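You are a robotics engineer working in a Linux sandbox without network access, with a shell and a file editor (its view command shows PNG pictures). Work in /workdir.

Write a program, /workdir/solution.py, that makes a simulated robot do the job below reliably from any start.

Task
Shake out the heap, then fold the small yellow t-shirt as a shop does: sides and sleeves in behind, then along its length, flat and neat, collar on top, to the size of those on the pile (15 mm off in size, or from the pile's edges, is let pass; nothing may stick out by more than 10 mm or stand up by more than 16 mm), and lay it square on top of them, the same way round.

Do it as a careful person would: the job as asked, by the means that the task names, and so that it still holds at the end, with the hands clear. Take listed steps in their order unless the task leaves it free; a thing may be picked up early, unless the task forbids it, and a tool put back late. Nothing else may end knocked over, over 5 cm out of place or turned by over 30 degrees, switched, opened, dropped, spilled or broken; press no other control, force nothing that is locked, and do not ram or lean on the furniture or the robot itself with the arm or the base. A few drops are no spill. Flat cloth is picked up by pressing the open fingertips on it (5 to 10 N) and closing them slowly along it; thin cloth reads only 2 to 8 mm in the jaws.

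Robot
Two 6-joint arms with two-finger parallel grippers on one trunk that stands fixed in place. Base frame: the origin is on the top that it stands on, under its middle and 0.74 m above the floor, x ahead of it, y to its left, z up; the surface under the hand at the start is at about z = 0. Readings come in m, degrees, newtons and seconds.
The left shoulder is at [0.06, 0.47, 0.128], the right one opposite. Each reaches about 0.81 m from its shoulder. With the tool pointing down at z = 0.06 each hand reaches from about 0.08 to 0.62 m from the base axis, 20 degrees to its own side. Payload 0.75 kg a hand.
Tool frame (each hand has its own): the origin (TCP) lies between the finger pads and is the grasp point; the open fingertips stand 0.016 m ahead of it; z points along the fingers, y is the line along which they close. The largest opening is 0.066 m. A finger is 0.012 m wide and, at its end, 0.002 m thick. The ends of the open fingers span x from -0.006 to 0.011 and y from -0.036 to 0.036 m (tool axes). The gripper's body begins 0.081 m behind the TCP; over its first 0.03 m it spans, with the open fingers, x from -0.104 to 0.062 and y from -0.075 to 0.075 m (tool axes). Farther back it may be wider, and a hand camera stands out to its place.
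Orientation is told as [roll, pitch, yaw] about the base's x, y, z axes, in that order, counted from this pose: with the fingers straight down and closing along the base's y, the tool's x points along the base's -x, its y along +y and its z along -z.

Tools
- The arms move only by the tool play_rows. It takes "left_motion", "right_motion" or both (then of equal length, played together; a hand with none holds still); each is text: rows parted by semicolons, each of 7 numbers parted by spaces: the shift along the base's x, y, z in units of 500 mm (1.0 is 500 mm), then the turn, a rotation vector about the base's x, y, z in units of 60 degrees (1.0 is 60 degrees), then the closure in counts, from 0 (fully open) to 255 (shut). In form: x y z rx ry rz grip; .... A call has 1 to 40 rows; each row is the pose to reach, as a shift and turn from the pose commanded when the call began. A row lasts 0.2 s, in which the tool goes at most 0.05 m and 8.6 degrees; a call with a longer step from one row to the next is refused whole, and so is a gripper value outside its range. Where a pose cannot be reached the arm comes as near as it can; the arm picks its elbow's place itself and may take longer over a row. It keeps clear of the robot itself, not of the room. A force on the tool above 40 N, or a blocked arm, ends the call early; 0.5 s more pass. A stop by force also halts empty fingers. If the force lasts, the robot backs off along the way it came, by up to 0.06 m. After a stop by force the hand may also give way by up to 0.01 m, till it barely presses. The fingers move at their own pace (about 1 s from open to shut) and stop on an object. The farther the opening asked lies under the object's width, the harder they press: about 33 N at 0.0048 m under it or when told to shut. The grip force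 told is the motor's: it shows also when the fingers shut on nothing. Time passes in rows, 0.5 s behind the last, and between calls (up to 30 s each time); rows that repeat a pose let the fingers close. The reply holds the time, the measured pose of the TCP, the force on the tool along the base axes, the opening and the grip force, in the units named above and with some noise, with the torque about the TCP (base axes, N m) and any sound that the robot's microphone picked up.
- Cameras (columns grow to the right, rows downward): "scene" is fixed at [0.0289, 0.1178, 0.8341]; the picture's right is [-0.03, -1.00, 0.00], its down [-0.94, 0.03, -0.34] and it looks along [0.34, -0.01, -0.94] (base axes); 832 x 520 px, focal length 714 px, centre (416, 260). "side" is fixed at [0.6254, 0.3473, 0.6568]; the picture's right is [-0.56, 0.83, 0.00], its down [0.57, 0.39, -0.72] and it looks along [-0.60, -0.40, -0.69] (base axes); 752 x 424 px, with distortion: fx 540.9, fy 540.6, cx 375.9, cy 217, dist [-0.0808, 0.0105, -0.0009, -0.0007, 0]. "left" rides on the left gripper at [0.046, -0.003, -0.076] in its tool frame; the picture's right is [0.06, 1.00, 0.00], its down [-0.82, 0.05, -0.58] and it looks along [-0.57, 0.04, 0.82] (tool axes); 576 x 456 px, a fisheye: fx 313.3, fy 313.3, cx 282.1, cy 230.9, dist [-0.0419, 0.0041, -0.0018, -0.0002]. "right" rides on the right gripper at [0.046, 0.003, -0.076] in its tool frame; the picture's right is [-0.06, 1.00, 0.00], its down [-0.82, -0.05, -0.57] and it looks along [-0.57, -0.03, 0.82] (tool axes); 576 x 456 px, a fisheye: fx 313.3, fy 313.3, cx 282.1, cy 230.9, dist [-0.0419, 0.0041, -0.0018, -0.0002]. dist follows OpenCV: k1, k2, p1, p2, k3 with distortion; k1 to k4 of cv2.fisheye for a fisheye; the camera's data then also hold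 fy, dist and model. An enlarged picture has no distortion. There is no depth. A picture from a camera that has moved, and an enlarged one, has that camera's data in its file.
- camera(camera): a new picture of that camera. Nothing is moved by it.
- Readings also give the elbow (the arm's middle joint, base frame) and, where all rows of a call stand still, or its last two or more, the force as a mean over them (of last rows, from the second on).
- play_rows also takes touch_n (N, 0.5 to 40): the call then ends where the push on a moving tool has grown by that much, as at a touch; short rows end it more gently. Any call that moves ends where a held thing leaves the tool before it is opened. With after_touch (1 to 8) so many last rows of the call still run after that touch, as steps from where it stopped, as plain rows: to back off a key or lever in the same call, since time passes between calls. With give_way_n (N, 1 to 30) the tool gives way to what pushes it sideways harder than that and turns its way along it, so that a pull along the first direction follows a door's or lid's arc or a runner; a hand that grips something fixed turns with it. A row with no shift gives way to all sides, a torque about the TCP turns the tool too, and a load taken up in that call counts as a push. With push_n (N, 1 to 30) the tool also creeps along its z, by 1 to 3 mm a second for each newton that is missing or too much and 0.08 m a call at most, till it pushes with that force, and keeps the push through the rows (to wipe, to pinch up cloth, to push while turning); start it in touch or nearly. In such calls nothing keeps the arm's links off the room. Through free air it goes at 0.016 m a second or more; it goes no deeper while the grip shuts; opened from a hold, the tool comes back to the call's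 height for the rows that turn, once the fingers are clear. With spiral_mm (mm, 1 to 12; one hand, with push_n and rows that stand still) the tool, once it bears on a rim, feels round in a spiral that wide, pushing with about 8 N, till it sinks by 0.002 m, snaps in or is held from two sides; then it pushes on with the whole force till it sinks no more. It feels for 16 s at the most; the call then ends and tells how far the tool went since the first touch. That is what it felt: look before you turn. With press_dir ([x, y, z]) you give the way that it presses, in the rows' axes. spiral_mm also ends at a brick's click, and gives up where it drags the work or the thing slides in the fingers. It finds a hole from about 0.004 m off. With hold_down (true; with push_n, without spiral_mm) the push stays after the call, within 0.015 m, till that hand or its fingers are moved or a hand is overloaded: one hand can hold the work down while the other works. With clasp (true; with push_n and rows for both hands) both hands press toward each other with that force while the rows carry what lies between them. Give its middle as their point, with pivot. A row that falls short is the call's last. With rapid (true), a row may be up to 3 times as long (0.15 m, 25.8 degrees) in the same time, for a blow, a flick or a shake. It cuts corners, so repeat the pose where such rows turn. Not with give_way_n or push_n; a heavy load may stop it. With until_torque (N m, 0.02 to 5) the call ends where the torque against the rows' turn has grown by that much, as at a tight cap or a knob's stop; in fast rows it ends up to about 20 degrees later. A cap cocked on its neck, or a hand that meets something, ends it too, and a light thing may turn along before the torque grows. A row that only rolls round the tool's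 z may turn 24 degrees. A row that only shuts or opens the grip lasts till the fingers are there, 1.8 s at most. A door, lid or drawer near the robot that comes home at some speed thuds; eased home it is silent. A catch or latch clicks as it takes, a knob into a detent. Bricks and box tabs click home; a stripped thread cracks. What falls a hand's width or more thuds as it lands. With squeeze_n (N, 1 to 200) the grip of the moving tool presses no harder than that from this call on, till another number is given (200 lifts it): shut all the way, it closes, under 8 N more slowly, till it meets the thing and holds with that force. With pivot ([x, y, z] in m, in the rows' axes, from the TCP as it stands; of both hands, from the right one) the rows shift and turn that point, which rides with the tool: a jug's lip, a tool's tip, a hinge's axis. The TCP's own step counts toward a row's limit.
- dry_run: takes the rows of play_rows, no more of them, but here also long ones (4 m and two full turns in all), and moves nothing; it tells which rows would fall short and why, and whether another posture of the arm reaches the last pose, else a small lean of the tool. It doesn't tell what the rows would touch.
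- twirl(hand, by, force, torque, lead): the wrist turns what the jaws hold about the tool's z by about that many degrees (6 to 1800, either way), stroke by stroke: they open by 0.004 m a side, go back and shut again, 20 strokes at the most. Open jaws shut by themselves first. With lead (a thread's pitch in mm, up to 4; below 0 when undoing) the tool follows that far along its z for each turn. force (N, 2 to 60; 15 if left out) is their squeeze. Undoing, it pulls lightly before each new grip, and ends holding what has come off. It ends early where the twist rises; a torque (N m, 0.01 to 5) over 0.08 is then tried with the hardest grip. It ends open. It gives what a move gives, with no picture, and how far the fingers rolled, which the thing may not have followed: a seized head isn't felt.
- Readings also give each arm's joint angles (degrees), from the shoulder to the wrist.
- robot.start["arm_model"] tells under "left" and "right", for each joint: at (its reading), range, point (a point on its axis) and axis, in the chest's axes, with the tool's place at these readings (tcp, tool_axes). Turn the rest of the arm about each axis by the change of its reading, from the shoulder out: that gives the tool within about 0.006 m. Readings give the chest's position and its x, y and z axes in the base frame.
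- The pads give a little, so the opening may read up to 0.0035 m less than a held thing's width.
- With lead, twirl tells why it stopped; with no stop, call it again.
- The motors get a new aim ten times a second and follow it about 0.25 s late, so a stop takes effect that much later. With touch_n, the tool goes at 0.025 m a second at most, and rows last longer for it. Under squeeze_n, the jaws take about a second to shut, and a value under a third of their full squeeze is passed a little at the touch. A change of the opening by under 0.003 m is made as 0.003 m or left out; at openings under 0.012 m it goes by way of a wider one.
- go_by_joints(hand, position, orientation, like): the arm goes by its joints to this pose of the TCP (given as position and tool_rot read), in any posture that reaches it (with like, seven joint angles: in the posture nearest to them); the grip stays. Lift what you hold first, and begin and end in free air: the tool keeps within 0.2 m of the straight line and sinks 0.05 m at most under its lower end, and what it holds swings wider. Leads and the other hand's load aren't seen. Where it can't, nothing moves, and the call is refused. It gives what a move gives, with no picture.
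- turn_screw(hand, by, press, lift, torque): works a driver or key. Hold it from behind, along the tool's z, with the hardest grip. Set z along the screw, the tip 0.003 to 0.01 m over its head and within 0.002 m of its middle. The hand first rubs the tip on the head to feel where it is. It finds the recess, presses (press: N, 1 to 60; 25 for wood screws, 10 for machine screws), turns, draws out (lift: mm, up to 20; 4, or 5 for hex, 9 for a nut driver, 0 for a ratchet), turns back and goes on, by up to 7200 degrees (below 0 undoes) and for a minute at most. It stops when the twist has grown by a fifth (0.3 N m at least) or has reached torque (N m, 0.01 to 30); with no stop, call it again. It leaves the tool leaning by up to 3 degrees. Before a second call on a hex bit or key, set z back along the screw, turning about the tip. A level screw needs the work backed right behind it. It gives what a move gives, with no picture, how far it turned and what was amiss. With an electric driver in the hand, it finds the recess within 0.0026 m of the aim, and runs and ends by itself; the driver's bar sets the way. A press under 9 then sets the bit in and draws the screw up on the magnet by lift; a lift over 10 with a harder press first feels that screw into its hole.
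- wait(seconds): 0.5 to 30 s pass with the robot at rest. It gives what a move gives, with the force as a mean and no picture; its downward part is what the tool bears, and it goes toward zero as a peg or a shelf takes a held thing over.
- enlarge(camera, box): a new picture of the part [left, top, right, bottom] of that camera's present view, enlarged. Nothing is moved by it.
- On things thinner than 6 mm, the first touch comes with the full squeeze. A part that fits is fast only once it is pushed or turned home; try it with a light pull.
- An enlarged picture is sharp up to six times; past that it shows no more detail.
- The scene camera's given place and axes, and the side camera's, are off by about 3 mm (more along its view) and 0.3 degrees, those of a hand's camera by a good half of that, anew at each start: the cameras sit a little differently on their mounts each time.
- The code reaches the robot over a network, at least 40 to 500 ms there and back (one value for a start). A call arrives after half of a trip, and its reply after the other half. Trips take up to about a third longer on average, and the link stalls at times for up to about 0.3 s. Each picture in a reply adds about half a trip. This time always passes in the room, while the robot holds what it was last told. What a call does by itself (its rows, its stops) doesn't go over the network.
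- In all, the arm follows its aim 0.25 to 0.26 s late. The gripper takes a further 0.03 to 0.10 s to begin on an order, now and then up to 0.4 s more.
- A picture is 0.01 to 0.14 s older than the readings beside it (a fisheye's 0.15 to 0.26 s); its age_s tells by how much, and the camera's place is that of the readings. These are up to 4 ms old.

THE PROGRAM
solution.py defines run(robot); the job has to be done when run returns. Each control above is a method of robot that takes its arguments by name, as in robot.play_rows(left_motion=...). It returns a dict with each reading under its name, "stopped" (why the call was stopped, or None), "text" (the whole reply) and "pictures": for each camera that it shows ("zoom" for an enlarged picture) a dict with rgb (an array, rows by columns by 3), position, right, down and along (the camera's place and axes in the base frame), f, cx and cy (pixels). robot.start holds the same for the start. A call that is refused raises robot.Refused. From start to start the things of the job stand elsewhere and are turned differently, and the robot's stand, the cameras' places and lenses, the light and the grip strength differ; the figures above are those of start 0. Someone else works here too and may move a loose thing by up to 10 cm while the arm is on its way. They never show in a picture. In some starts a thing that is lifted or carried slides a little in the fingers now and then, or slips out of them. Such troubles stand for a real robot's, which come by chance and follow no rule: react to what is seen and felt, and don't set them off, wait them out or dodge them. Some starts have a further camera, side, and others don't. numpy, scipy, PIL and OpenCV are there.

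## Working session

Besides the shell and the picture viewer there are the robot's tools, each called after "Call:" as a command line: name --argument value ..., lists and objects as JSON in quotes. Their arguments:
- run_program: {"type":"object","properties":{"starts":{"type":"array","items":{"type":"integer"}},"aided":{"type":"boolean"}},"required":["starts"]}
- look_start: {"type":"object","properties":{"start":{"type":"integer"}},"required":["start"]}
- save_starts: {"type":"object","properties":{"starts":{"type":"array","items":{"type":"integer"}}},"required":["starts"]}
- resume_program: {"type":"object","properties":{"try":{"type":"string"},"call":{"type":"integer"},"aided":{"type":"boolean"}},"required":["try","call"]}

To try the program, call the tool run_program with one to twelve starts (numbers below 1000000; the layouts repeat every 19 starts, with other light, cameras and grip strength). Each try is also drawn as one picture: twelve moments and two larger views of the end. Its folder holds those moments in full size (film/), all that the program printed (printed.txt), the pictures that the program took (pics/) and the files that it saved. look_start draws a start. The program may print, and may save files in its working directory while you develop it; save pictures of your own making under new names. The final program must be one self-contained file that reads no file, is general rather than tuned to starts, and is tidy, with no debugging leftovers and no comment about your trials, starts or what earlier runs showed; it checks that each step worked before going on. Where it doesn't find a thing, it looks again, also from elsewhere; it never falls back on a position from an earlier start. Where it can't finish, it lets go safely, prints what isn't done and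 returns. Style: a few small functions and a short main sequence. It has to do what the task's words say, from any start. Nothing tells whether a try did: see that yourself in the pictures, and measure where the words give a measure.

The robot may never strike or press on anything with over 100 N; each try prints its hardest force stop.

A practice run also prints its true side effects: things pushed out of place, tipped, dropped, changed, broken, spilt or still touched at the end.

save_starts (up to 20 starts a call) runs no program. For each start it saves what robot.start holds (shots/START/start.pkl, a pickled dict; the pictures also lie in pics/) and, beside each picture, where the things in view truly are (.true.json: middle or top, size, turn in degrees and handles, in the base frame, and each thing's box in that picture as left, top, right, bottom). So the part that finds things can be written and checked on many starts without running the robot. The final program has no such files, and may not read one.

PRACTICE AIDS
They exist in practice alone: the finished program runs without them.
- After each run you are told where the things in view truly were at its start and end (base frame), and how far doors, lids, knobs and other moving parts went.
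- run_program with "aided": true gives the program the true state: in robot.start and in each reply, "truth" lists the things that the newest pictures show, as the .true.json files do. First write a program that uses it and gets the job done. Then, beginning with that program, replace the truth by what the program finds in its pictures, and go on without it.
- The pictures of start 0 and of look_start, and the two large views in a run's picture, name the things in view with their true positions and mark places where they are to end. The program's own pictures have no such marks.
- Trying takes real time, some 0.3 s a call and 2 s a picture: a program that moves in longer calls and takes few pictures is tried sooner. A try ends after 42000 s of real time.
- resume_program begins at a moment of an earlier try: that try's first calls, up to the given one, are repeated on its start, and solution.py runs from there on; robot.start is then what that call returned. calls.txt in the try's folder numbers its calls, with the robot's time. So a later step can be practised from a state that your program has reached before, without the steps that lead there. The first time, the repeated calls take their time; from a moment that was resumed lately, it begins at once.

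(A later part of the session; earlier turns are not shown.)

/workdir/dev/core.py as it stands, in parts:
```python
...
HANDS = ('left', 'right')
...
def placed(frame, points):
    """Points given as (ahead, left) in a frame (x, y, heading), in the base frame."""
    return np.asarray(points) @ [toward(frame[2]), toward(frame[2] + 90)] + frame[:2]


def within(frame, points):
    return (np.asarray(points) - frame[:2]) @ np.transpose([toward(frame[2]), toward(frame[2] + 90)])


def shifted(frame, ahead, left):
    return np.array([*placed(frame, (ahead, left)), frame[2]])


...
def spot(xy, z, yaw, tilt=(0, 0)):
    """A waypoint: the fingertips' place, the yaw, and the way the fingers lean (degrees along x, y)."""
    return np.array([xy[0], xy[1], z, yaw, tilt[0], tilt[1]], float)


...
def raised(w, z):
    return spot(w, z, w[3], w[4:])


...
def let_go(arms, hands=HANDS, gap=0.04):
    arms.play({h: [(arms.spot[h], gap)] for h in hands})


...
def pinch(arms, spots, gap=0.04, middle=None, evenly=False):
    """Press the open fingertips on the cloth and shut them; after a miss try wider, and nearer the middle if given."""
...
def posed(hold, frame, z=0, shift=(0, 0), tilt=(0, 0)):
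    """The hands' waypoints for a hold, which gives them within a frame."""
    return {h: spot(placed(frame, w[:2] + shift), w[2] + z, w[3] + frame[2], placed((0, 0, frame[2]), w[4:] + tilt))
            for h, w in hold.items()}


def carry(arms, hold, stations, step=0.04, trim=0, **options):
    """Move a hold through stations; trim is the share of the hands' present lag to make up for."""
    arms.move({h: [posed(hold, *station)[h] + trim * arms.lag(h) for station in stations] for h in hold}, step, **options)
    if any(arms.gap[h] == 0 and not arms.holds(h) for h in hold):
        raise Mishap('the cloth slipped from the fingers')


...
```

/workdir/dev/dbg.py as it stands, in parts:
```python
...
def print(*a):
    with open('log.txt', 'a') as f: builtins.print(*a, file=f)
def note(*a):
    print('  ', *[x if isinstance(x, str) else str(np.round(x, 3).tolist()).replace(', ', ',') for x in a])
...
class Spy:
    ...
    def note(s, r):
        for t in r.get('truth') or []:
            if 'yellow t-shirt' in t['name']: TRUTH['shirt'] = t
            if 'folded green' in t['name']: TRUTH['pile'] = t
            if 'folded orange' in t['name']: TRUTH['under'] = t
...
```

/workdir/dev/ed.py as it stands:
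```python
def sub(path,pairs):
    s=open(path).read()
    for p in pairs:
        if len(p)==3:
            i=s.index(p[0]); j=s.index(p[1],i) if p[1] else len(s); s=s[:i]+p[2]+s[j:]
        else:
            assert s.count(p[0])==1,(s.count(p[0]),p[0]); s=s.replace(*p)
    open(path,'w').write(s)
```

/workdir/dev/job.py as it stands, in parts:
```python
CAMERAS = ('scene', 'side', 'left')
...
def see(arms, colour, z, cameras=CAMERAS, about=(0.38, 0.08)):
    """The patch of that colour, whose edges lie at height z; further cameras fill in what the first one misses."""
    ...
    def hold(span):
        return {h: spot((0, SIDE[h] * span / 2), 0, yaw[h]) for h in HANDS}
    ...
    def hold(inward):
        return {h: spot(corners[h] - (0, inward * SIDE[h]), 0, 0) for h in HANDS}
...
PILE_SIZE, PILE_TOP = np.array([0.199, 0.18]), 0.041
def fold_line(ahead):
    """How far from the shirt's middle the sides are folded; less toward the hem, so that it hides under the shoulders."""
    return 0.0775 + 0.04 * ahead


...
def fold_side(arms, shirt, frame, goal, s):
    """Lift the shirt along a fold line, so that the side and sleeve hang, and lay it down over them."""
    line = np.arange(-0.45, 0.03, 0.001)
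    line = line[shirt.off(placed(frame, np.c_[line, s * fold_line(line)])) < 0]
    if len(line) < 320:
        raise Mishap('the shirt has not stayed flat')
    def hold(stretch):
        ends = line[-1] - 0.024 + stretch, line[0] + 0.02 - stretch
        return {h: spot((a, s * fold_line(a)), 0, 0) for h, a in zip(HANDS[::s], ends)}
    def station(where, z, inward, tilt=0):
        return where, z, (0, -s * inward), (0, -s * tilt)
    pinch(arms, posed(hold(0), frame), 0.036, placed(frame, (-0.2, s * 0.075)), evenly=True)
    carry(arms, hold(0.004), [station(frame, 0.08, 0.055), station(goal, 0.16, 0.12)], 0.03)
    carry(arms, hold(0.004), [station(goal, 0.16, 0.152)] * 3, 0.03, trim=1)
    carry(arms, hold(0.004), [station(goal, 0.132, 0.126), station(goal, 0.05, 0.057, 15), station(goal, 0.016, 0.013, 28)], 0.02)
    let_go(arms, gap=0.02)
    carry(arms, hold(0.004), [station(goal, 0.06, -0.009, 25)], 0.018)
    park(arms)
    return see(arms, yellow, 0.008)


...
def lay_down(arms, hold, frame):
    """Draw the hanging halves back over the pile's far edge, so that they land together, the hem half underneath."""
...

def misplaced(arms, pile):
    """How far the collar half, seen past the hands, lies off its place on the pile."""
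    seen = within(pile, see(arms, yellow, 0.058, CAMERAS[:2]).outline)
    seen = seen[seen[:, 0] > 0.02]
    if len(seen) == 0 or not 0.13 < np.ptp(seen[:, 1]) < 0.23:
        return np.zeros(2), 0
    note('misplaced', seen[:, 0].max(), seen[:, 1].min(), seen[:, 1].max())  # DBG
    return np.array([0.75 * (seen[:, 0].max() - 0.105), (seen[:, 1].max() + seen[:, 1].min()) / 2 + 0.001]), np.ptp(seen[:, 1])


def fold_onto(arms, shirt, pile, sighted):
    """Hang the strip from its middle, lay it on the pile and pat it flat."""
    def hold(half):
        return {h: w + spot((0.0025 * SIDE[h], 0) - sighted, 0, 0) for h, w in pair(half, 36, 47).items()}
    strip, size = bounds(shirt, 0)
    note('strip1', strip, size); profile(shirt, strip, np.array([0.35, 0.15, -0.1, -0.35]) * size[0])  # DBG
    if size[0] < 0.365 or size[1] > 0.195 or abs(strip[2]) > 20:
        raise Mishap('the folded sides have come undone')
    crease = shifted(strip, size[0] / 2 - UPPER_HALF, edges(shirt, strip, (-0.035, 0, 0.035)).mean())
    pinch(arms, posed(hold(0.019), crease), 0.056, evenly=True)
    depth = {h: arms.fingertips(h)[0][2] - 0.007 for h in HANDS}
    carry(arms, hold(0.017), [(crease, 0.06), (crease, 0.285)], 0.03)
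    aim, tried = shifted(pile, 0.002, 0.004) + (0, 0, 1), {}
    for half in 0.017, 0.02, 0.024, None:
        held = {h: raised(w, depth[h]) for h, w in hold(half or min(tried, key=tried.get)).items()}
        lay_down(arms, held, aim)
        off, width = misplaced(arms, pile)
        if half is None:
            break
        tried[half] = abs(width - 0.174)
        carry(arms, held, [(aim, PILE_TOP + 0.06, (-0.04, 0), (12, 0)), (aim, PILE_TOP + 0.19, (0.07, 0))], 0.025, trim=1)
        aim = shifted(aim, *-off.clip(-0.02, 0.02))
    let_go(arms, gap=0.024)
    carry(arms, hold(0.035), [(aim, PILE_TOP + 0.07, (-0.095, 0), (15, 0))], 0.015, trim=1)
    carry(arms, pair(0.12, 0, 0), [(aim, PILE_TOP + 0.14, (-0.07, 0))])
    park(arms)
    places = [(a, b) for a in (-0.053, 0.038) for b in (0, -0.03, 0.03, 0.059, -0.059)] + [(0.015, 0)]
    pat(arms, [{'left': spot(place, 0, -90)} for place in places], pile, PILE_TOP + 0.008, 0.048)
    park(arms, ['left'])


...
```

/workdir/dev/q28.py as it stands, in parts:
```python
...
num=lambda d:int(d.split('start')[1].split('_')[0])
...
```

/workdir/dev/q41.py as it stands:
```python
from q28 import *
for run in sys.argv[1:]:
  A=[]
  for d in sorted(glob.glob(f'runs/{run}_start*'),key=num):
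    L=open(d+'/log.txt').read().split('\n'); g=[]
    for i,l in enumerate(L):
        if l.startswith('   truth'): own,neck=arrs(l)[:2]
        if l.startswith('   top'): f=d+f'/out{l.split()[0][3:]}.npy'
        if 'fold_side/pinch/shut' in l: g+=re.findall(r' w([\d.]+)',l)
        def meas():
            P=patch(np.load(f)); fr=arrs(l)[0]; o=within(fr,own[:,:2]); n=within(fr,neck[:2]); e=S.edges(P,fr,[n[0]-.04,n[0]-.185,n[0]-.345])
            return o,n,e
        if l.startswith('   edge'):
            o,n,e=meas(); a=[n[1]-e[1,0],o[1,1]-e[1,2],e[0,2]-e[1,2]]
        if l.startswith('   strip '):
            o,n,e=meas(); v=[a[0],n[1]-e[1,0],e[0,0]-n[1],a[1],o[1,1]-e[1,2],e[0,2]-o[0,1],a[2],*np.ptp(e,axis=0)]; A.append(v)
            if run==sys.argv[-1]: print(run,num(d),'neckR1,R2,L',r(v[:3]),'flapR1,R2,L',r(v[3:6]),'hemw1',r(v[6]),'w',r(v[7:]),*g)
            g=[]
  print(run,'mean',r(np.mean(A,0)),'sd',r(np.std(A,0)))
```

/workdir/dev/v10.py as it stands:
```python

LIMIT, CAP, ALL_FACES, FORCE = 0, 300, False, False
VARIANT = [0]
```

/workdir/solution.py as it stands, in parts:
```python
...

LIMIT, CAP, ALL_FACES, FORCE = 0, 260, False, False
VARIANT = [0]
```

View /workdir/dev/m.png

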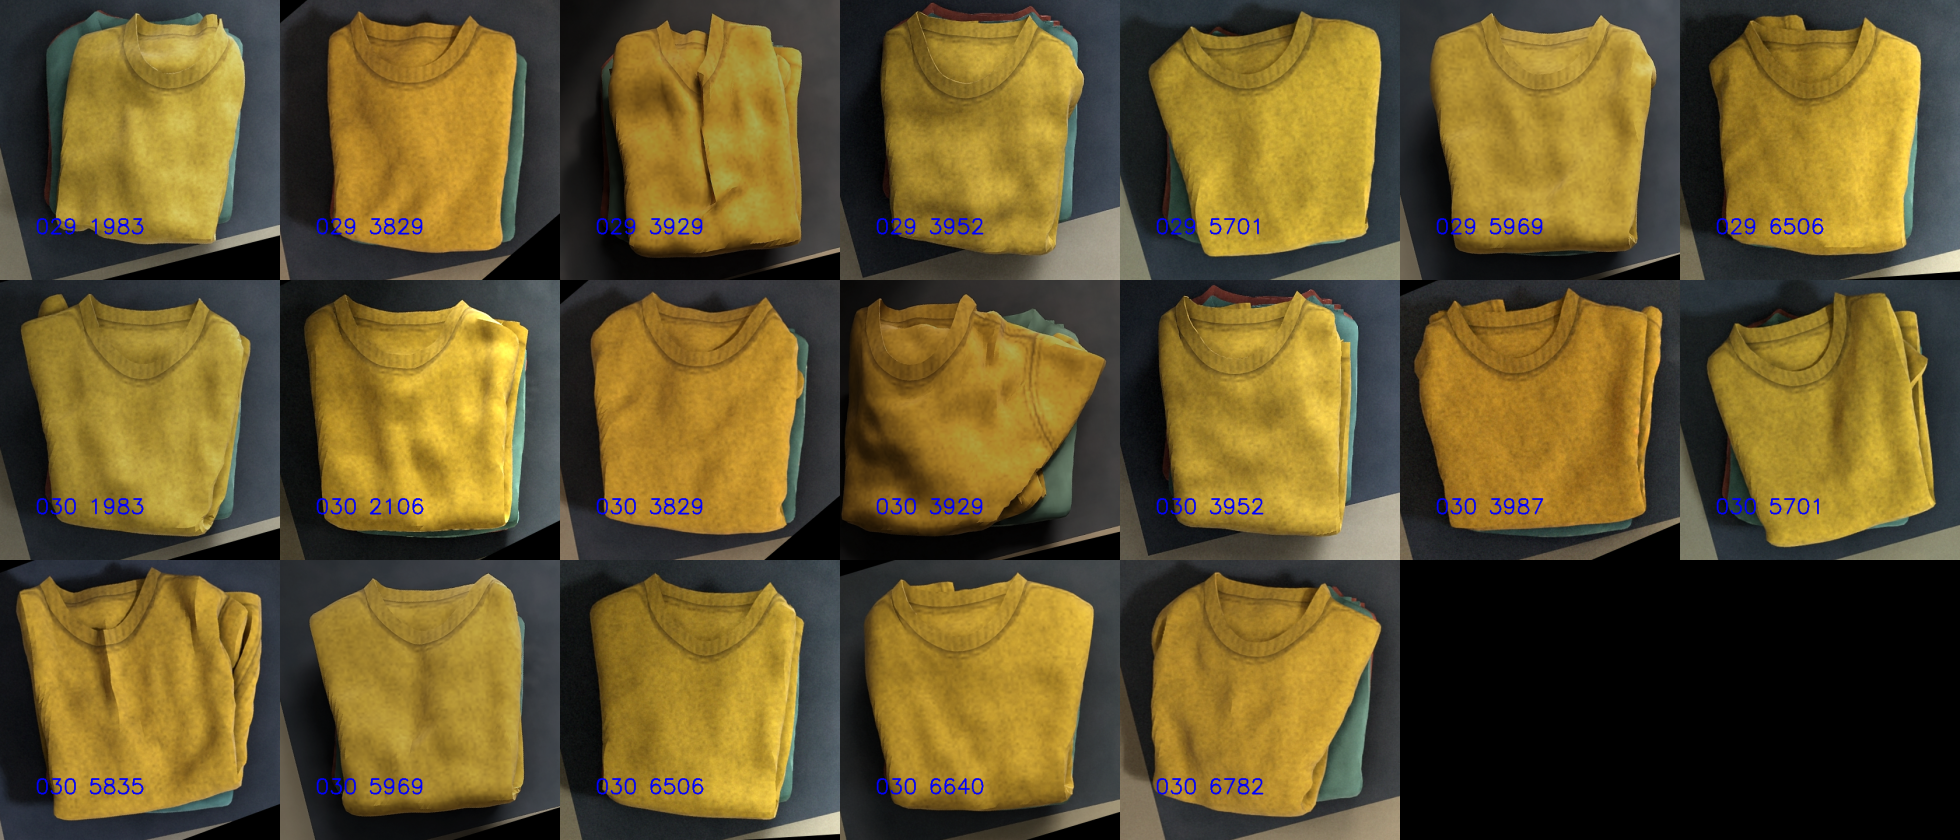

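```bash
cd /workdir; for d in runs/0{28,29,30}_start*; do python3 - $d <<'E'
import sys,re,json,numpy as np
L=open(sys.argv[1]+'/log.txt').read().split('\n')
def arrs(l): return [np.array(json.loads(x)) for x in re.findall(r'\[[-\d.,\[\]e]+\]',l)]
r=lambda v:str(np.round(np.array(v,float)*1000).astype(int).tolist()).replace(', ',',')
for l in L:
    if l.startswith('   truepile') and 'BOX' in l: b=arrs(l)[-1]
    if l.startswith('   final'):
        a=arrs(l); s=[np.linalg.norm(b[i]-b[(i+1)%4]) for i in range(2)]
        print(sys.argv[1][5:],'mine',r(a[1]),r(a[2]),r(a[3]),'BOX',r(s),r(b))
E
done; ls runs/030_start1983; cat start0/pics/000_scene.true.json 2>/dev/null | head -c 1500
```

```text
028_start1983 mine [197,179] [-114,-91] [88,88] BOX [170,176] [[-110,-64],[58,-88],[82,86],[-93,77]]
028_start2106 mine [196,167] [-100,-87] [99,79] BOX [166,158] [[-88,-74],[78,-81],[84,77],[-90,68]]
028_start3829 mine [203,144] [-97,-77] [111,72] BOX [135,169] [[-84,68],[-92,-67],[77,-79],[91,60]]
028_start3929 mine [199,174] [-99,-90] [99,84] BOX [175,170] [[-89,-74],[85,-88],[79,82],[-89,74]]
028_start3952 mine [203,160] [-101,-88] [101,73] BOX [178,158] [[-93,-75],[85,-83],[88,75],[-89,65]]
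028_start3987 mine [200,196] [-86,-99] [117,99] BOX [165,181] [[-82,-72],[80,-103],[104,76],[-82,70]]
028_start5701 mine [204,171] [-112,-87] [103,81] BOX [167,159] [[-82,-86],[85,-80],[59,77],[-106,56]]
028_start5835 mine [201,193] [-105,-94] [104,98] BOX [165,189] [[-83,-86],[82,-94],[83,95],[-101,63]]
028_start5969 mine [204,185] [-105,-99] [99,90] BOX [188,178] [[-92,-85],[96,-90],[71,86],[-100,53]]
028_start6506 mine [207,170] [-105,-91] [105,80] BOX [157,159] [[-98,-67],[58,-81],[104,71],[-90,66]]
028_start6782 mine [202,178] [-107,-88] [96,90] BOX [191,173] [[-101,-70],[90,-81],[72,91],[-92,68]]
029_start1983 mine [203,151] [-111,-85] [85,77] BOX [184,122] [[-104,-67],[80,-70],[68,51],[-98,68]]
029_start3829 mine [202,158] [-101,-82] [102,76] BOX [129,182] [[-90,65],[-99,-64],[82,-78],[82,78]]
029_start3929 mine [199,168] [-109,-93] [93,73] BOX [164,155] [[-95,-86],[69,-89],[79,66],[-100,57]]
029_start3952 mine [203,174] [-111,-96] [96,78] BOX [176,157] [[-107,-63],[68,-80],[85,76],[-90,74]]
029_start5701 mine [213,204] [-105,-107] [102,96] BOX [172,202] [[-80,-93],[92,-100],[60,99],[-99,45]]
029_start5969 mine [203,196] [-100,-101] [103,95] BOX [180,175] [[-99,-74],[80,-90],[82,85],[-94,78]]
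029_start6506 mine [204,178] [-106,-94] [99,84] BOX [169,146] [[-98,-73],[70,-89],[98,54],[-85,79]]
030_start1983 mine [205,203] [-107,-95] [96,108] BOX [166,183] [[-102,-60],[61,-93],[92,87],[-92,72]]
030_start2106 mine [202,198] [-97,-95] [103,103] BOX [170,187] [[-90,-72],[79,-92],[87,95],[-88,80]]
030_start3829 mine [195,179] [-101,-88] [94,91] BOX [153,195] [[-91,79],[-95,-74],[99,-54],[81,83]]
030_start3929 mine [206,204] [-110,-110] [92,96] BOX [122,221] [[-72,-57],[40,-106],[85,110],[-91,125]]
030_start3952 mine [207,165] [-108,-84] [98,81] BOX [188,153] [[-105,-71],[83,-66],[77,87],[-92,72]]
030_start3987 mine [202,222] [-88,-112] [114,110] BOX [173,204] [[-78,-91],[94,-109],[87,95],[-91,73]]
030_start5701 mine [210,192] [-110,-106] [104,99] BOX [167,185] [[-68,-103],[97,-78],[49,101],[-105,41]]
030_start5835 mine [198,204] [-89,-111] [105,94] BOX [163,175] [[-75,-83],[88,-95],[110,79],[-81,80]]
030_start5969 mine [202,179] [-109,-88] [92,95] BOX [202,160] [[-98,-79],[103,-59],[67,97],[-101,68]]
030_start6506 mine [202,183] [-108,-95] [98,87] BOX [172,184] [[-107,-65],[63,-90],[72,94],[-84,81]]
030_start6640 mine [201,193] [-98,-93] [103,100] BOX [150,168] [[-90,72],[-87,-78],[80,-95],[71,98]]
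030_start6782 mine [211,190] [-109,-101] [97,98] BOX [170,172] [[-102,-40],[58,-98],[84,72],[-87,96]]
calls.txt
film
film.png
log.txt
out00.npy
out01.npy
out02.npy
out03.npy
out04.npy
out05.npy
out06.npy
out07.npy
out08.npy
out09.npy
out10.npy
out11.npy
out12.npy
out13.npy
out14.npy
out15.npy
out16.npy
out17.npy
pack_scene130.jpg
pack_scene152.jpg
pack_side132.jpg
pack_side154.jpg
pics
printed.txt
solution.py
tip070left.png
tip070right.png
top00.jpg
top01.jpg
top02.jpg
top03.jpg
top04.jpg
top05.jpg
top06.jpg
top07.jpg
top08.jpg
top09.jpg
top10.jpg
top11.jpg
top12.jpg
top13.jpg
top14.jpg
top15.jpg
top16.jpg
top17.jpg
```

```bash
cd /workdir; cat dev/q28.py | head -30; cat dev/q36.py; cat > dev/q42.py <<'E'
from q28 import *
A=[]
for run in sys.argv[1:]:
  for d in sorted(glob.glob(f'runs/{run}_start*'),key=num):
    L=open(d+'/log.txt').read().split('\n'); M=[]; hands=[]
    for i,l in enumerate(L):
        if l.startswith('#') and 'lay_down' in l: last=l
        if l.startswith('   truth'): own,neck=arrs(l)[:2]
        if l.startswith('   misplaced'):
            M.append([float(x) for x in l.split()[1:]]); a=arrs(last); hands.append((a[0][:2]+a[3][:2])/2000)
        if l.startswith('   packet '):
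            pile=arrs(l)[-1]; p=arrs(L[i+1])[0]; M=np.array(M); h=within(pile,np.array(hands))
            o=within(pile,own[:,:2])
            print(run,num(d),'looks',r(M[:,1:].mean(1)),'aim',r(h[:,1]),'final far/mid/near',r(p.mean(1)),'w',r(p[:,0]-p[:,1]),'hem',r(o[:2,1].mean()),'neck',r(within(pile,neck[:2])[1]))
            A.append([M[0,1:].mean()-h[0,1],p[2].mean()-h[-1,1],p[0].mean()-h[-1,1],p[0].mean()-M[-1,1:].mean(),o[:2,1].mean()-h[-1,1]]); M=[];hands=[]
A=np.array(A)*1000; print(A.mean(0),A.std(0)); print(np.corrcoef(A.T).round(2)); print(np.polyfit(A[:,0],A[:,1],1))
E
python3 dev/q42.py 028 029 030
```

```text
import sys,glob,re,json,numpy as np,cv2
sys.path.insert(0,'.')
import solution as S
from solution import within,placed
num=lambda d:int(d.split('start')[1].split('_')[0])
def arrs(l): return [np.array(json.loads(x)) for x in re.findall(r'\[[-\d.,\[\]e]+\]',l)]
r=lambda v:str(np.round(np.array(v,float)*1000).astype(int).tolist()).replace(', ',',')
def patch(out):
    m=np.zeros(S.GRID.shape[:2],'u1'); cv2.fillPoly(m,[np.round(S.to_map(out)).astype('i4')],1); return S.Patch(m>0)
if __name__=='__main__':
 for run in sys.argv[1:]:
  for d in sorted(glob.glob(f'runs/{run}_start*'),key=num):
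    L=open(d+'/log.txt').read().split('\n')
    for i,l in enumerate(L):
        if l.startswith('   truth'): own,neck=arrs(l)[:2]
        if l.startswith('   top'): f=d+f'/out{l.split()[0][3:]}.npy'
        if l.startswith('   strip '):
            P=patch(np.load(f)); strip,size=S.bounds(P,0)
            shifts=np.mgrid[0.17:0.22:0.002,-0.04:0.04:0.002].reshape(2,-1).T
            pts=S.SHIRT.parts['collar']; pts=pts[abs(pts[:,1])<.062]
            c=np.minimum(abs(P.off(placed(strip,pts+shifts[:,None]))),0.006).mean(1)
            core=P.field<-.02
            so=S.ndimage.distance_transform_edt(~core)[P.field<0].max()-20
            print(run,num(d),'true',r(within(strip,neck[:2])[1]),'fit',r(shifts[c.argmin()]),round(c.min()*1000,1),'size',r(size),r(l.split()[-3:]),'so',round(so))
        if l.startswith('   packet '):
            P=patch(np.load(f)); pile=arrs(l)[-1]; q=within(pile,P.outline); o=[]
            G=placed(pile,np.dstack(np.mgrid[-.15:.15:.001,-.15:.15:.001])); m=P.off(G)<0
            for k in 30,40,60:
                op=S.ndimage.binary_opening(m,np.ones((k,k))); o.append(round(S.ndimage.distance_transform_edt(~op)[m].max()))
            print('          packet',r(S.bounds(P,pile[2])[1]),r(q.min(0)),r(q.max(0)),'open',o)
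from q28 import *
def ext(patch, frame, way, places):
    out, along = within(frame + (0, 0, way), patch.outline).T
    return np.array([out[abs(along - place) < 0.003].max(initial=0) for place in places])
for run in sys.argv[1:]:
  for d in sorted(glob.glob(f'runs/{run}_start*'),key=num):
    L=open(d+'/log.txt').read().split('\n')
    for i,l in enumerate(L):
        if l.startswith('   truepile'): tp=arrs(l)
        if l.startswith('   top'): out=np.load(d+f'/out{l.split()[0][3:]}.npy')
        if l.startswith('   packet '):
            a=arrs(l); P=patch(out); pile=a[-1]; u=np.linspace(-.055,.055,12)
            sl=[np.degrees(np.polyfit(u,ext(P,pile,w,u),1)[0]) for w in (180,90,-90)]
            B=tp[-1]; e=np.diff(np.vstack([B,B[:1]]),axis=0)[:2]; e=e[np.argsort(-abs(e[:,0]))]
            print(run,num(d),'rot',round(a[0][2]-pile[2]),'near',round(-sl[0]),'sides',round(-(sl[1]+sl[2])/2),'pile',round(pile[2]),round(tp[0][2]),'size',r(a[1]),'own',r(S.bounds(P,pile[2])[1]),round(S.bounds(P,pile[2])[0][2]-pile[2]),'mid',r((a[2]+a[3])/2))
028 1983 looks [-2] aim [4] final far/mid/near [-2,0,4] w [177,168,155] hem 15 neck -11
028 2106 looks [-5] aim [3] final far/mid/near [-1,-2,-1] w [161,158,149] hem -5 neck 12Traceback (most recent call last):
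  File "/workdir/dev/q42.py", line 12, in <module>
    pile=arrs(l)[-1]; p=arrs(L[i+1])[0]; M=np.array(M); h=within(pile,np.array(hands))
                                                          ~~~~~~^^^^^^^^^^^^^^^^^^^^^^
  File "/workdir/solution.py", line 49, in within
    return (np.asarray(points) - frame[:2]) @ np.transpose([toward(frame[2]), toward(frame[2] + 90)])
            ~~~~~~~~~~~~~~~~~~~^~~~~~~~~~~
ValueError: operands could not be broadcast together with shapes (0,) (2,) 
```

```bash
cd /workdir; sed -i "s/if l.startswith('   packet '):/if l.startswith('   packet ') and len(M):/" dev/q42.py; python3 dev/q42.py 028 029 030
```

```text
028 1983 looks [-2] aim [4] final far/mid/near [-2,0,4] w [177,168,155] hem 15 neck -11
028 2106 looks [-5] aim [3] final far/mid/near [-1,-2,-1] w [161,158,149] hem -5 neck 12
028 3929 looks [0] aim [9] final far/mid/near [2,1,1] w [180,164,153] hem -2 neck 4
028 3952 looks [4,-4] aim [8,1] final far/mid/near [0,-1,-2] w [162,156,144] hem 8 neck 16
028 3987 looks [-5] aim [5] final far/mid/near [-3,0,4] w [195,174,154] hem -10 neck 26
028 5701 looks [5,-8] aim [1,-5] final far/mid/near [-5,-5,-10] w [168,162,147] hem -21 neck -3
028 5835 looks [1] aim [5] final far/mid/near [2,5,-5] w [200,181,161] hem -4 neck 28
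028 5969 looks [12,-6] aim [5,-11] final far/mid/near [-3,-10,-16] w [187,171,155] hem 15 neck -8
028 6506 looks [-2,2] aim [10,10] final far/mid/near [5,4,6] w [168,166,155] hem 11 neck 31
028 6782 looks [6,-3] aim [3,-6] final far/mid/near [2,0,0] w [175,160,146] hem 23 neck -19
029 3829 looks [7,-3] aim [6,-3] final far/mid/near [-1,1,3] w [165,158,146] hem -12 neck 3
029 3929 looks [10,-4] aim [9,-3] final far/mid/near [-5,-4,-10] w [164,161,154] hem -14 neck -7
029 3952 looks [-3,-3] aim [7,7] final far/mid/near [2,5,4] w [167,159,147] hem -7 neck 8
029 5701 looks [11,-6] aim [1,-12] final far/mid/near [-3,-9,-16] w [201,180,153] hem 12 neck 9
029 5969 looks [-5] aim [4] final far/mid/near [-1,0,-2] w [194,178,161] hem -4 neck -5
029 6506 looks [1] aim [10] final far/mid/near [5,3,6] w [185,170,156] hem 11 neck 11
030 1983 looks [1,-1,-5,3] aim [3,1,1,6] final far/mid/near [5,2,3] w [197,173,152] hem 14 neck -7
030 2106 looks [-2,1,-8,3] aim [2,4,3,8] final far/mid/near [5,6,4] w [192,175,165] hem -1 neck 17
030 3829 looks [1,-1,-2,1] aim [4,4,6,3] final far/mid/near [7,6,6] w [180,176,160] hem -11 neck -5
030 3929 looks [-20,-10,-8,3] aim [8,27,37,42] final far/mid/near [14,13,32] w [199,204,175] hem 13 neck 49
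030 3952 looks [4,-2,-4,2] aim [5,1,4,5] final far/mid/near [4,3,1] w [165,161,149] hem 2 neck 17
030 3987 looks [2,0,-4,2] aim [4,2,3,5] final far/mid/near [2,3,-3] w [210,199,174] hem -23 neck 22
030 5701 looks [16,-1,-2,2] aim [0,-15,-13,-17] final far/mid/near [4,-3,-19] w [185,180,161] hem -7 neck 22
030 5835 looks [-2,-2,6,-1] aim [4,6,8,-2] final far/mid/near [1,-2,-4] w [208,192,168] hem -33 neck 35
030 5969 looks [7,-2,-2,3] aim [3,-5,-2,-5] final far/mid/near [6,0,-9] w [181,170,159] hem 4 neck -9
030 6506 looks [-8,0,1,1] aim [9,16,17,15] final far/mid/near [4,3,7] w [186,171,160] hem 8 neck -5
030 6640 looks [4,-3,-3,1] aim [1,-3,0,0] final far/mid/near [1,5,1] w [198,186,164] hem -14 neck 13
030 6782 looks [-14,-6,-2,-6] aim [2,16,22,21] final far/mid/near [-4,7,20] w [196,180,150] hem 0 neck -7
[-3.9823298  -3.367205   -1.95649071  3.07142857 -4.71723173] [ 8.74800527  3.98910872  9.36714022  2.20273485 15.35388098]
[[ 1.    0.34  0.92 -0.47  0.57]
 [ 0.34  1.    0.36 -0.04  0.25]
 [ 0.92  0.36  1.   -0.33  0.57]
 [-0.47 -0.04 -0.33  1.   -0.04]
 [ 0.57  0.25  0.57 -0.04  1.  ]]
[ 0.15614715 -2.74537554]
```

```bash
cd /workdir; python3 dev/q41.py 027 028 029 030; cat dev/k7.py; cat dev/k9.py
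```

```text
027 mean [84,75,80,41,54,51,218,155,152,152] sd [12,14,16,16,13,8,9,8,5,7]
028 mean [78,71,73,53,60,55,212,145,146,148] sd [12,12,16,11,11,9,10,10,4,7]
029 mean [87,79,77,54,54,65,204,156,149,144] sd [11,13,7,10,14,9,10,11,7,5]
030 1983 neckR1,R2,L [69,72,80] flapR1,R2,L [53,68,70] hemw1 203 w [152,144,141] 3.4 6.6 6.1 5.1
030 2106 neckR1,R2,L [87,81,68] flapR1,R2,L [58,58,65] hemw1 205 w [149,148,140] 4.3 5.4 4.7 5.8
030 3829 neckR1,R2,L [77,73,78] flapR1,R2,L [59,46,59] hemw1 219 w [151,154,143] 3.8 5.2 6.1 6.1
030 3929 neckR1,R2,L [87,72,66] flapR1,R2,L [49,47,79] hemw1 241 w [138,161,133] 1.1 3.4 1.5 3.8 2.3
030 3952 neckR1,R2,L [81,69,73] flapR1,R2,L [64,58,70] hemw1 208 w [142,138,139] 2.9 5.4 3.1 4.7
030 3987 neckR1,R2,L [87,88,71] flapR1,R2,L [65,46,46] hemw1 204 w [159,163,159] 6.3 3.6 4.2 3.6
030 5701 neckR1,R2,L [84,76,85] flapR1,R2,L [48,66,63] hemw1 189 w [160,146,144] 4.5 4.2 5.1 4.2
030 5835 neckR1,R2,L [86,84,75] flapR1,R2,L [57,19,76] hemw1 223 w [159,165,153] 2.0 3.2 4.4 4.4
030 5969 neckR1,R2,L [67,59,93] flapR1,R2,L [36,56,62] hemw1 198 w [152,144,146] 6.5 2.0 5.8 2.0
030 6506 neckR1,R2,L [76,72,76] flapR1,R2,L [61,69,57] hemw1 206 w [148,148,145] 4.4 5.8 5.1 3.1
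030 6640 neckR1,R2,L [76,82,87] flapR1,R2,L [37,50,68] hemw1 204 w [169,156,147] 3.8 5.6 5.9 4.7
030 6782 neckR1,R2,L [75,77,89] flapR1,R2,L [63,88,62] hemw1 199 w [166,141,135] 3.1 3.9 4.7 2.0
030 mean [79,76,78,54,56,65,208,154,151,144] sd [7,7,8,9,16,8,13,9,8,7]
from fake import *
A=setup(2); S.SPY.append(A.robot); S.touch_pictures=lambda *a:0
pa=A.play
def play(rows,**k):
    if len(rows)==2:
        g=[];o=[]
        for (a,_),(b,_) in zip(*rows.values()):
            P=[];oo=[]
            for h,w in zip(rows,(a,b)):
                p,r=A.pose_at(h,w); P.append(p+r.apply([[.104,y,z] for y in np.linspace(-.03,.03,7) for z in (.081,.096,.111)]))
                z=r.apply(S.DOWN); oo+=[np.degrees(np.arccos(min(1,-z[2]))),1000*S.dist(p+S.TIP*z,w[:3])]
            g.append(((P[0][:,1].min()-P[1][:,1].max()),S.dist(P[0][:,None],P[1]).min())); o.append(oo)
        builtins.print(np.round(a[:3],3),np.round(np.min(g,0)*1000).astype(int).tolist(),np.round(np.min(o,0))[::2],np.round(np.max(o,0)))
    pa(rows,**k)
A.play=play
for st,p in [([.32,-.004,0],[.29,.19,-14])]:
  st,p=np.array(st),np.array(p)
  S.see=lambda *a,**k:rect(p+[0.015,-.015,0],-.1,.1,.088)
  S.pat(A,[S.pair(w/2-.016,31,33,a) for a,w in zip([0.125, 0.045, -0.035, -0.11, -0.162],[.15,.14,.13,.12,.12])],st,.002,.043); S.sight_fingers(A,st); S.fold_onto(A,rect(st,-.195,.195,.075),p,np.zeros(2)); builtins.print()
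print(''.join(l for l in open('log.txt') if '!!' in l), A.reading['time_s'])
from fake import *
import glob,cv2
A=setup(2); S.SPY.append(A.robot)
def patch(f): return poly(np.load(f))
seq=[patch(f) for f in sorted(glob.glob('/workdir/runs/029_start5969/out*.npy'))[:7]]
pile=poly(S.placed(np.array([.29,.19,-14]),np.vstack([S.FOLDED.points[:len(S.FOLDED.points)//2],S.FOLDED.points[:len(S.FOLDED.points)//2-1:-1]])))
def see(arms,colour,z,*a,**k):
    if colour is S.green or z>.02: return pile
    return seq.pop(0) if len(seq)>1 else seq[0]
S.see=see; S.collar_on_top=lambda *a:True; S.zooms=lambda *a:0
try: S.fold_shirt(A)
except S.Mishap as e: builtins.print('M',e)
builtins.print(''.join(l[:150] for l in open('log.txt') if l[0]!='#')[:2500], A.reading['time_s'])
for k in 16,18,20,22,26,28,30:
    P=patch(f'/workdir/runs/026_start6897/out{k}.npy'); builtins.print(k,[np.round(S.loose_end(A,P,t),2).tolist() for t in (0,2,4)])
for k in 11,14:
    P=patch(f'/workdir/runs/026_start6897/out{k}.npy'); b=S.BODY.fit(P,range(-24,25,4)); builtins.print(S.free_hem(P,*b,True))
```

```bash
cd /workdir/dev; cp job.py job_030.py; python3 - <<'E'
from ed import sub
sub('job.py',[
("return 0.0775 + 0.04 * ahead","return 0.0765 + 0.035 * ahead"),
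("    def hold(stretch):\n","    let_go(arms, gap=0.02)",'''    def hold(stretch, droop=0):
        ends = (line[-1] - 0.024 + stretch, 0), (line[0] + 0.02 - stretch, droop)
        return {h: spot((a, s * (fold_line(a) + 0.4 * low)), -low, 0) for h, (a, low) in zip(HANDS[::s], ends)}
    def station(where, z, inward, tilt=0):
        return where, z, (0, -s * inward), (0, -s * tilt)
    pinch(arms, posed(hold(0), frame), 0.036, placed(frame, (-0.2, s * 0.075)), evenly=True)
    carry(arms, hold(0.003, 0.04), [station(frame, 0.09, 0.06), station(goal, 0.163, 0.12)], 0.03)
    carry(arms, hold(0.003, 0.04), [station(goal, 0.163, 0.153)] * 3 + [station(goal, 0.132, 0.128)], 0.025, trim=1)
    carry(arms, hold(0.004), [station(goal, 0.05, 0.062, 15), station(goal, 0.016, 0.013, 28)], 0.02)
'''),
("def misplaced(arms, pile):","def fold_onto",'''def misplaced(arms, pile):
    """How far ahead and to the left of its place the collar end lies, and its width, as seen past the hands."""
    seen = within(pile, see(arms, yellow, 0.058, CAMERAS[:2]).outline)
    ahead, left = seen[seen[:, 0] > 0.02].T
    if len(left) == 0 or not 0.13 < np.ptp(left) < 0.23:
        return 0, 0, PILE_SIZE[1]
    note('misplaced', ahead.max(), left.min(), left.max())  # DBG
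    return 0.75 * (ahead.max() - 0.104), (left.max() + left.min()) / 2 + 0.002, np.ptp(left)


'''),
("    aim, tried = shifted","    let_go(arms, gap=0.024)",'''    aim, held = shifted(pile, 0.002, 0.003) + (0, 0, 1), {h: raised(w, depth[h]) for h, w in hold(0.018).items()}
    for lays_left in 3, 2, 1, 0:
        lay_down(arms, held, aim)
        ahead, left, width = misplaced(arms, pile)
        if not lays_left or max(abs(ahead), abs(left)) < 0.0045 and width > 0.165:
            break
        carry(arms, held, [(aim, PILE_TOP + 0.06, (-0.04, 0), (12, 0)), (aim, PILE_TOP + 0.19, (0.07, 0))], 0.025, trim=1)
        turn = np.clip(aim[2] - 290 * left, pile[2] - 5, pile[2] + 6) - aim[2]
        aim = shifted(aim, *np.clip((-ahead, -left - 0.001 * turn), -0.02, 0.02)) + (0, 0, turn)
'''),
])
open('v10.py','w').write('''
LIMIT, CAP, ALL_FACES, FORCE = 0, 260, False, False
VARIANT = [0]
def return_pile(*a): pass
''')
E
cd ..; cat dev/core.py dev/job.py dev/dbg.py dev/v10.py > solution.py; cd dev; cat fake.py; python3 k7.py | tail -42; sed -i 's/\[0.015,-.015,0\]/[0.0,.015,0]/' k7.py;  python3 k7.py | tail -14
```

```text
"""Kinematic stand-in: checks row limits; prints lean, roll and hand gaps."""
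import sys,pickle,os,builtins
sys.path.insert(0,'/workdir')
import numpy as np
from scipy.spatial.transform import Rotation as Rot
import solution as S
class Fake:
    class Refused(Exception): pass
    def __init__(s,i):
        s.start=pickle.load(open(f'/workdir/shots/{i}/start.pkl','rb')); s.st={k:v for k,v in s.start.items() if k!='pictures'}; s.st['text']=''
    def get(s,h): return np.array(s.st[h+'_position']),Rot.from_euler('xyz',s.st[h+'_tool_rot'],degrees=True)
    def put(s,h,p,r): s.st[h+'_position']=list(p); s.st[h+'_tool_rot']=list(r.as_euler('xyz',degrees=True))
    def go_by_joints(s,hand,position,orientation,**k):
        s.put(hand,position,Rot.from_euler('xyz',orientation,degrees=True)); return dict(s.st)
    def wait(s,seconds): return dict(s.st)
    def play_rows(s,rapid=False,**k):
        notes={}
        for h in S.HANDS:
            if h+'_motion' not in k: continue
            p0,r0=pp,pr=s.get(h); rows=k[h+'_motion'].split(';'); assert len(rows)<=40
            sh=np.array([.06,.47*S.SIDE[h],.128])
            for row in rows:
                v=np.array(row.split(),float); p=p0+v[:3]*.5; r=Rot.from_rotvec(v[3:6]*60,degrees=True)*r0
                m=3 if rapid else 1
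                assert np.linalg.norm(p-pp)<=.05*m and np.degrees((r*pr.inv()).magnitude())<=8.6*m and 0<=v[6]<=255
                body=p+r.apply([[x,y,.081] for x in(.104,-.062) for y in(-.075,.075)])
                if body[:,2].min()<0.0: notes[h+' body z']=round(body[:,2].min(),3)
                if np.linalg.norm(p-sh)>.76: notes[h+' far']=round(np.linalg.norm(p-sh),3)
                z=r.apply([0,0,-1]); yaw=(S.tilted(S.unit(z[:2])*np.degrees(np.arccos(min(1,-z[2])))).inv()*r).as_rotvec(degrees=True)[2]
                rel=S.near_angle(yaw-S.heading(p-sh),0)
                wr=p+r.apply([0,0,.2])-sh
                if np.hypot(*wr[:2])<.165: notes[h+' wrist']=round(np.hypot(*wr[:2]),3)
                if abs(rel)>135: notes[h+' roll']=round(rel)
                pp,pr=p,r
            s.put(h,p,r); s.st[h+'_grip_width']=max(.003,.066*(1-v[6]/255))
        s.st['time_s']+=.2*len(rows)+.7
        return dict(s.st,text=str(notes) if notes else '')
    def enlarge(s,camera,box): return {'pictures':{'zoom':s.start['pictures'][camera]}}
    def camera(s,camera): return {'pictures':{camera:s.start['pictures'][camera]}}
def setup(i=6):
    os.makedirs('/tmp/fk',exist_ok=True); os.chdir('/tmp/fk'); open('log.txt','w')
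    r=S.Spy(Fake(i)); A=r.arms=S.Arms(r)
    for h in S.HANDS: A.jump(h,S.PARK[h])
    return A
def poly(pts):
    import cv2
    m=np.zeros(S.GRID.shape[:2],'u1'); cv2.fillPoly(m,[S.to_map(pts).astype('i4')],1); return S.Patch(m>0)
def flat(frame):
    h=S.SHIRT.points[:len(S.SHIRT.points)//2]; return poly(S.placed(frame,np.vstack([h,h[::-1]*[1,-1]])))
def rect(frame,a0,a1,w=.09): return poly(S.placed(frame,[(a0,w),(a1,w),(a1,-w),(a0,-w)]))
[0.28 0.47 0.2 ] [72, 72] [0. 0.] [47.  0. 47.  0.]
[0.324 0.015 0.033] [11, 12] [3. 4.] [36.  0. 47.  0.]
[0.324 0.015 0.014] [8, 12] [37. 48.] [37.  0. 48.  0.]
[0.324 0.015 0.003] [8, 12] [37. 48.] [37.  0. 48.  0.]
[0.324 0.015 0.003] [8, 11] [36. 47.] [37.  0. 48.  0.]
[0.324 0.015 0.003] [10, 11] [36. 47.] [36.  0. 47.  0.]
[0.324 0.013 0.285] [7, 9] [36. 47.] [36.  0. 47.  0.]
[0.438 0.177 0.247] [-3, 8] [36. 47.] [36.  0. 59.  0.]
[0.411 0.184 0.197] [2, 17] [36. 50.] [36.  0. 57.  0.]
[0.358 0.196 0.175] [-6, 11] [36. 47.] [36.  0. 48.  0.]
[0.293 0.211 0.134] [-6, 9] [36. 47.] [36.  0. 47.  0.]
[0.231 0.225 0.063] [-10, 7] [37. 48.] [41.  0. 51.  0.]
[0.367 0.194 0.227] [-8, 7] [36. 47.] [39.  0. 50.  0.]
[0.429 0.192 0.247] [9, 24] [36. 53.] [36.  0. 61.  0.]
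[0.402 0.197 0.197] [10, 23] [36. 53.] [36.  0. 59.  0.]
[0.348 0.207 0.175] [-3, 11] [36. 47.] [36.  0. 50.  0.]
[0.283 0.219 0.134] [-4, 9] [36. 47.] [36.  0. 47.  0.]
[0.22  0.231 0.063] [-7, 7] [37. 48.] [41.  0. 51.  0.]
[0.358 0.205 0.227] [-6, 7] [36. 47.] [39.  0. 52.  0.]
[0.42  0.205 0.247] [17, 30] [36. 56.] [36.  0. 64.  0.]
[0.392 0.209 0.197] [18, 28] [36. 55.] [36.  0. 62.  0.]
[0.338 0.217 0.175] [1, 11] [36. 47.] [36.  0. 52.  0.]
[0.272 0.227 0.134] [-1, 9] [36. 47.] [36.  0. 47.  0.]
[0.209 0.236 0.063] [-4, 7] [37. 48.] [41.  0. 51.  0.]
[0.348 0.216 0.227] [-3, 7] [36. 47.] [39.  0. 54.  0.]
[0.41  0.216 0.247] [23, 33] [36. 57.] [36.  0. 65.  0.]
[0.382 0.219 0.197] [20, 31] [36. 56.] [36.  0. 63.  0.]
[0.328 0.227 0.175] [4, 14] [36. 49.] [36.  0. 54.  0.]
[0.262 0.236 0.134] [-1, 9] [36. 47.] [36.  0. 47.  0.]
[0.199 0.245 0.063] [-4, 7] [37. 48.] [41.  0. 51.  0.]
[0.199 0.245 0.063] [-4, 7] [41. 51.] [41.  0. 51.  0.]
[0.177 0.266 0.1  ] [-12, 8] [22. 49.] [34.  0. 51.  0.]
[0.211 0.347 0.181] [-6, 13] [ 0. 18.] [18.  0. 42.  0.]
[0.28 0.47 0.2 ] [58, 67] [0. 0.] [ 0.  0. 18.  0.]

#31 56.9s/0  | l [220,231,63] e[0,0,11] F[0,1,0] w3.0 | r [209,196,63] e[0,0,11] F[-1,-2,0] w3.0 !! {'left wrist': np.float64(0.155)}
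#37 67.1s/1  | l [209,236,63] e[0,0,11] F[0,1,0] w3.0 | r [199,201,63] e[0,0,11] F[-1,-2,0] w3.0 !! {'left wrist': np.float64(0.141)}
#38 69.6s/1  | l [348,216,227] e[0,0,11] F[0,1,0] w3.0 | r [337,181,227] e[0,0,11] F[-1,-2,0] w3.0 !! {'left wrist': np.float64(0.164)}
#43 77.3s/1  | l [199,245,63] e[0,0,11] F[0,1,0] w3.0 | r [189,210,63] e[0,0,11] F[-1,-2,0] w3.0 !! {'left wrist': np.float64(0.127)}
#44 78.2s/1 fold_onto/let_go | l [199,245,63] e[0,0,11] F[0,1,0] w24.1 | r [189,210,63] e[0,0,11] F[-1,-2,0] w24.1 !! {'left wrist': np.float64(0.127)}
#45 79.7s/1  | l [177,266,100] e[0,0,11] F[0,1,0] w24.1 | r [162,197,100] e[0,0,11] F[-1,-2,0] w24.1 !! {'left wrist': np.float64(0.163)}
 109.10000000000002
[0.297 0.18  0.134] [-13, 9] [36. 47.] [36.  0. 47.  0.]
[0.237 0.201 0.063] [-16, 7] [37. 48.] [41.  0. 51.  0.]
[0.369 0.156 0.227] [-15, 7] [36. 47.] [39.  0. 50.  0.]
[0.438 0.114 0.247] [-13, 11] [36. 47.] [36.  0. 47.  0.]
[0.411 0.123 0.197] [-13, 11] [36. 47.] [36.  0. 47.  0.]
[0.359 0.141 0.175] [-13, 11] [36. 47.] [36.  0. 47.  0.]
[0.297 0.162 0.134] [-13, 9] [36. 47.] [36.  0. 47.  0.]
[0.236 0.183 0.063] [-16, 7] [37. 48.] [41.  0. 51.  0.]
[0.236 0.183 0.063] [-16, 7] [41. 51.] [41.  0. 51.  0.]
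[0.218 0.207 0.1  ] [-8, 11] [39. 49.] [41.  0. 51.  0.]
[0.267 0.281 0.181] [6, 28] [0. 5.] [33.  0. 42.  0.]
[0.28 0.47 0.2 ] [20, 42] [0. 0.] [0. 0. 5. 0.]

 109.30000000000003
```

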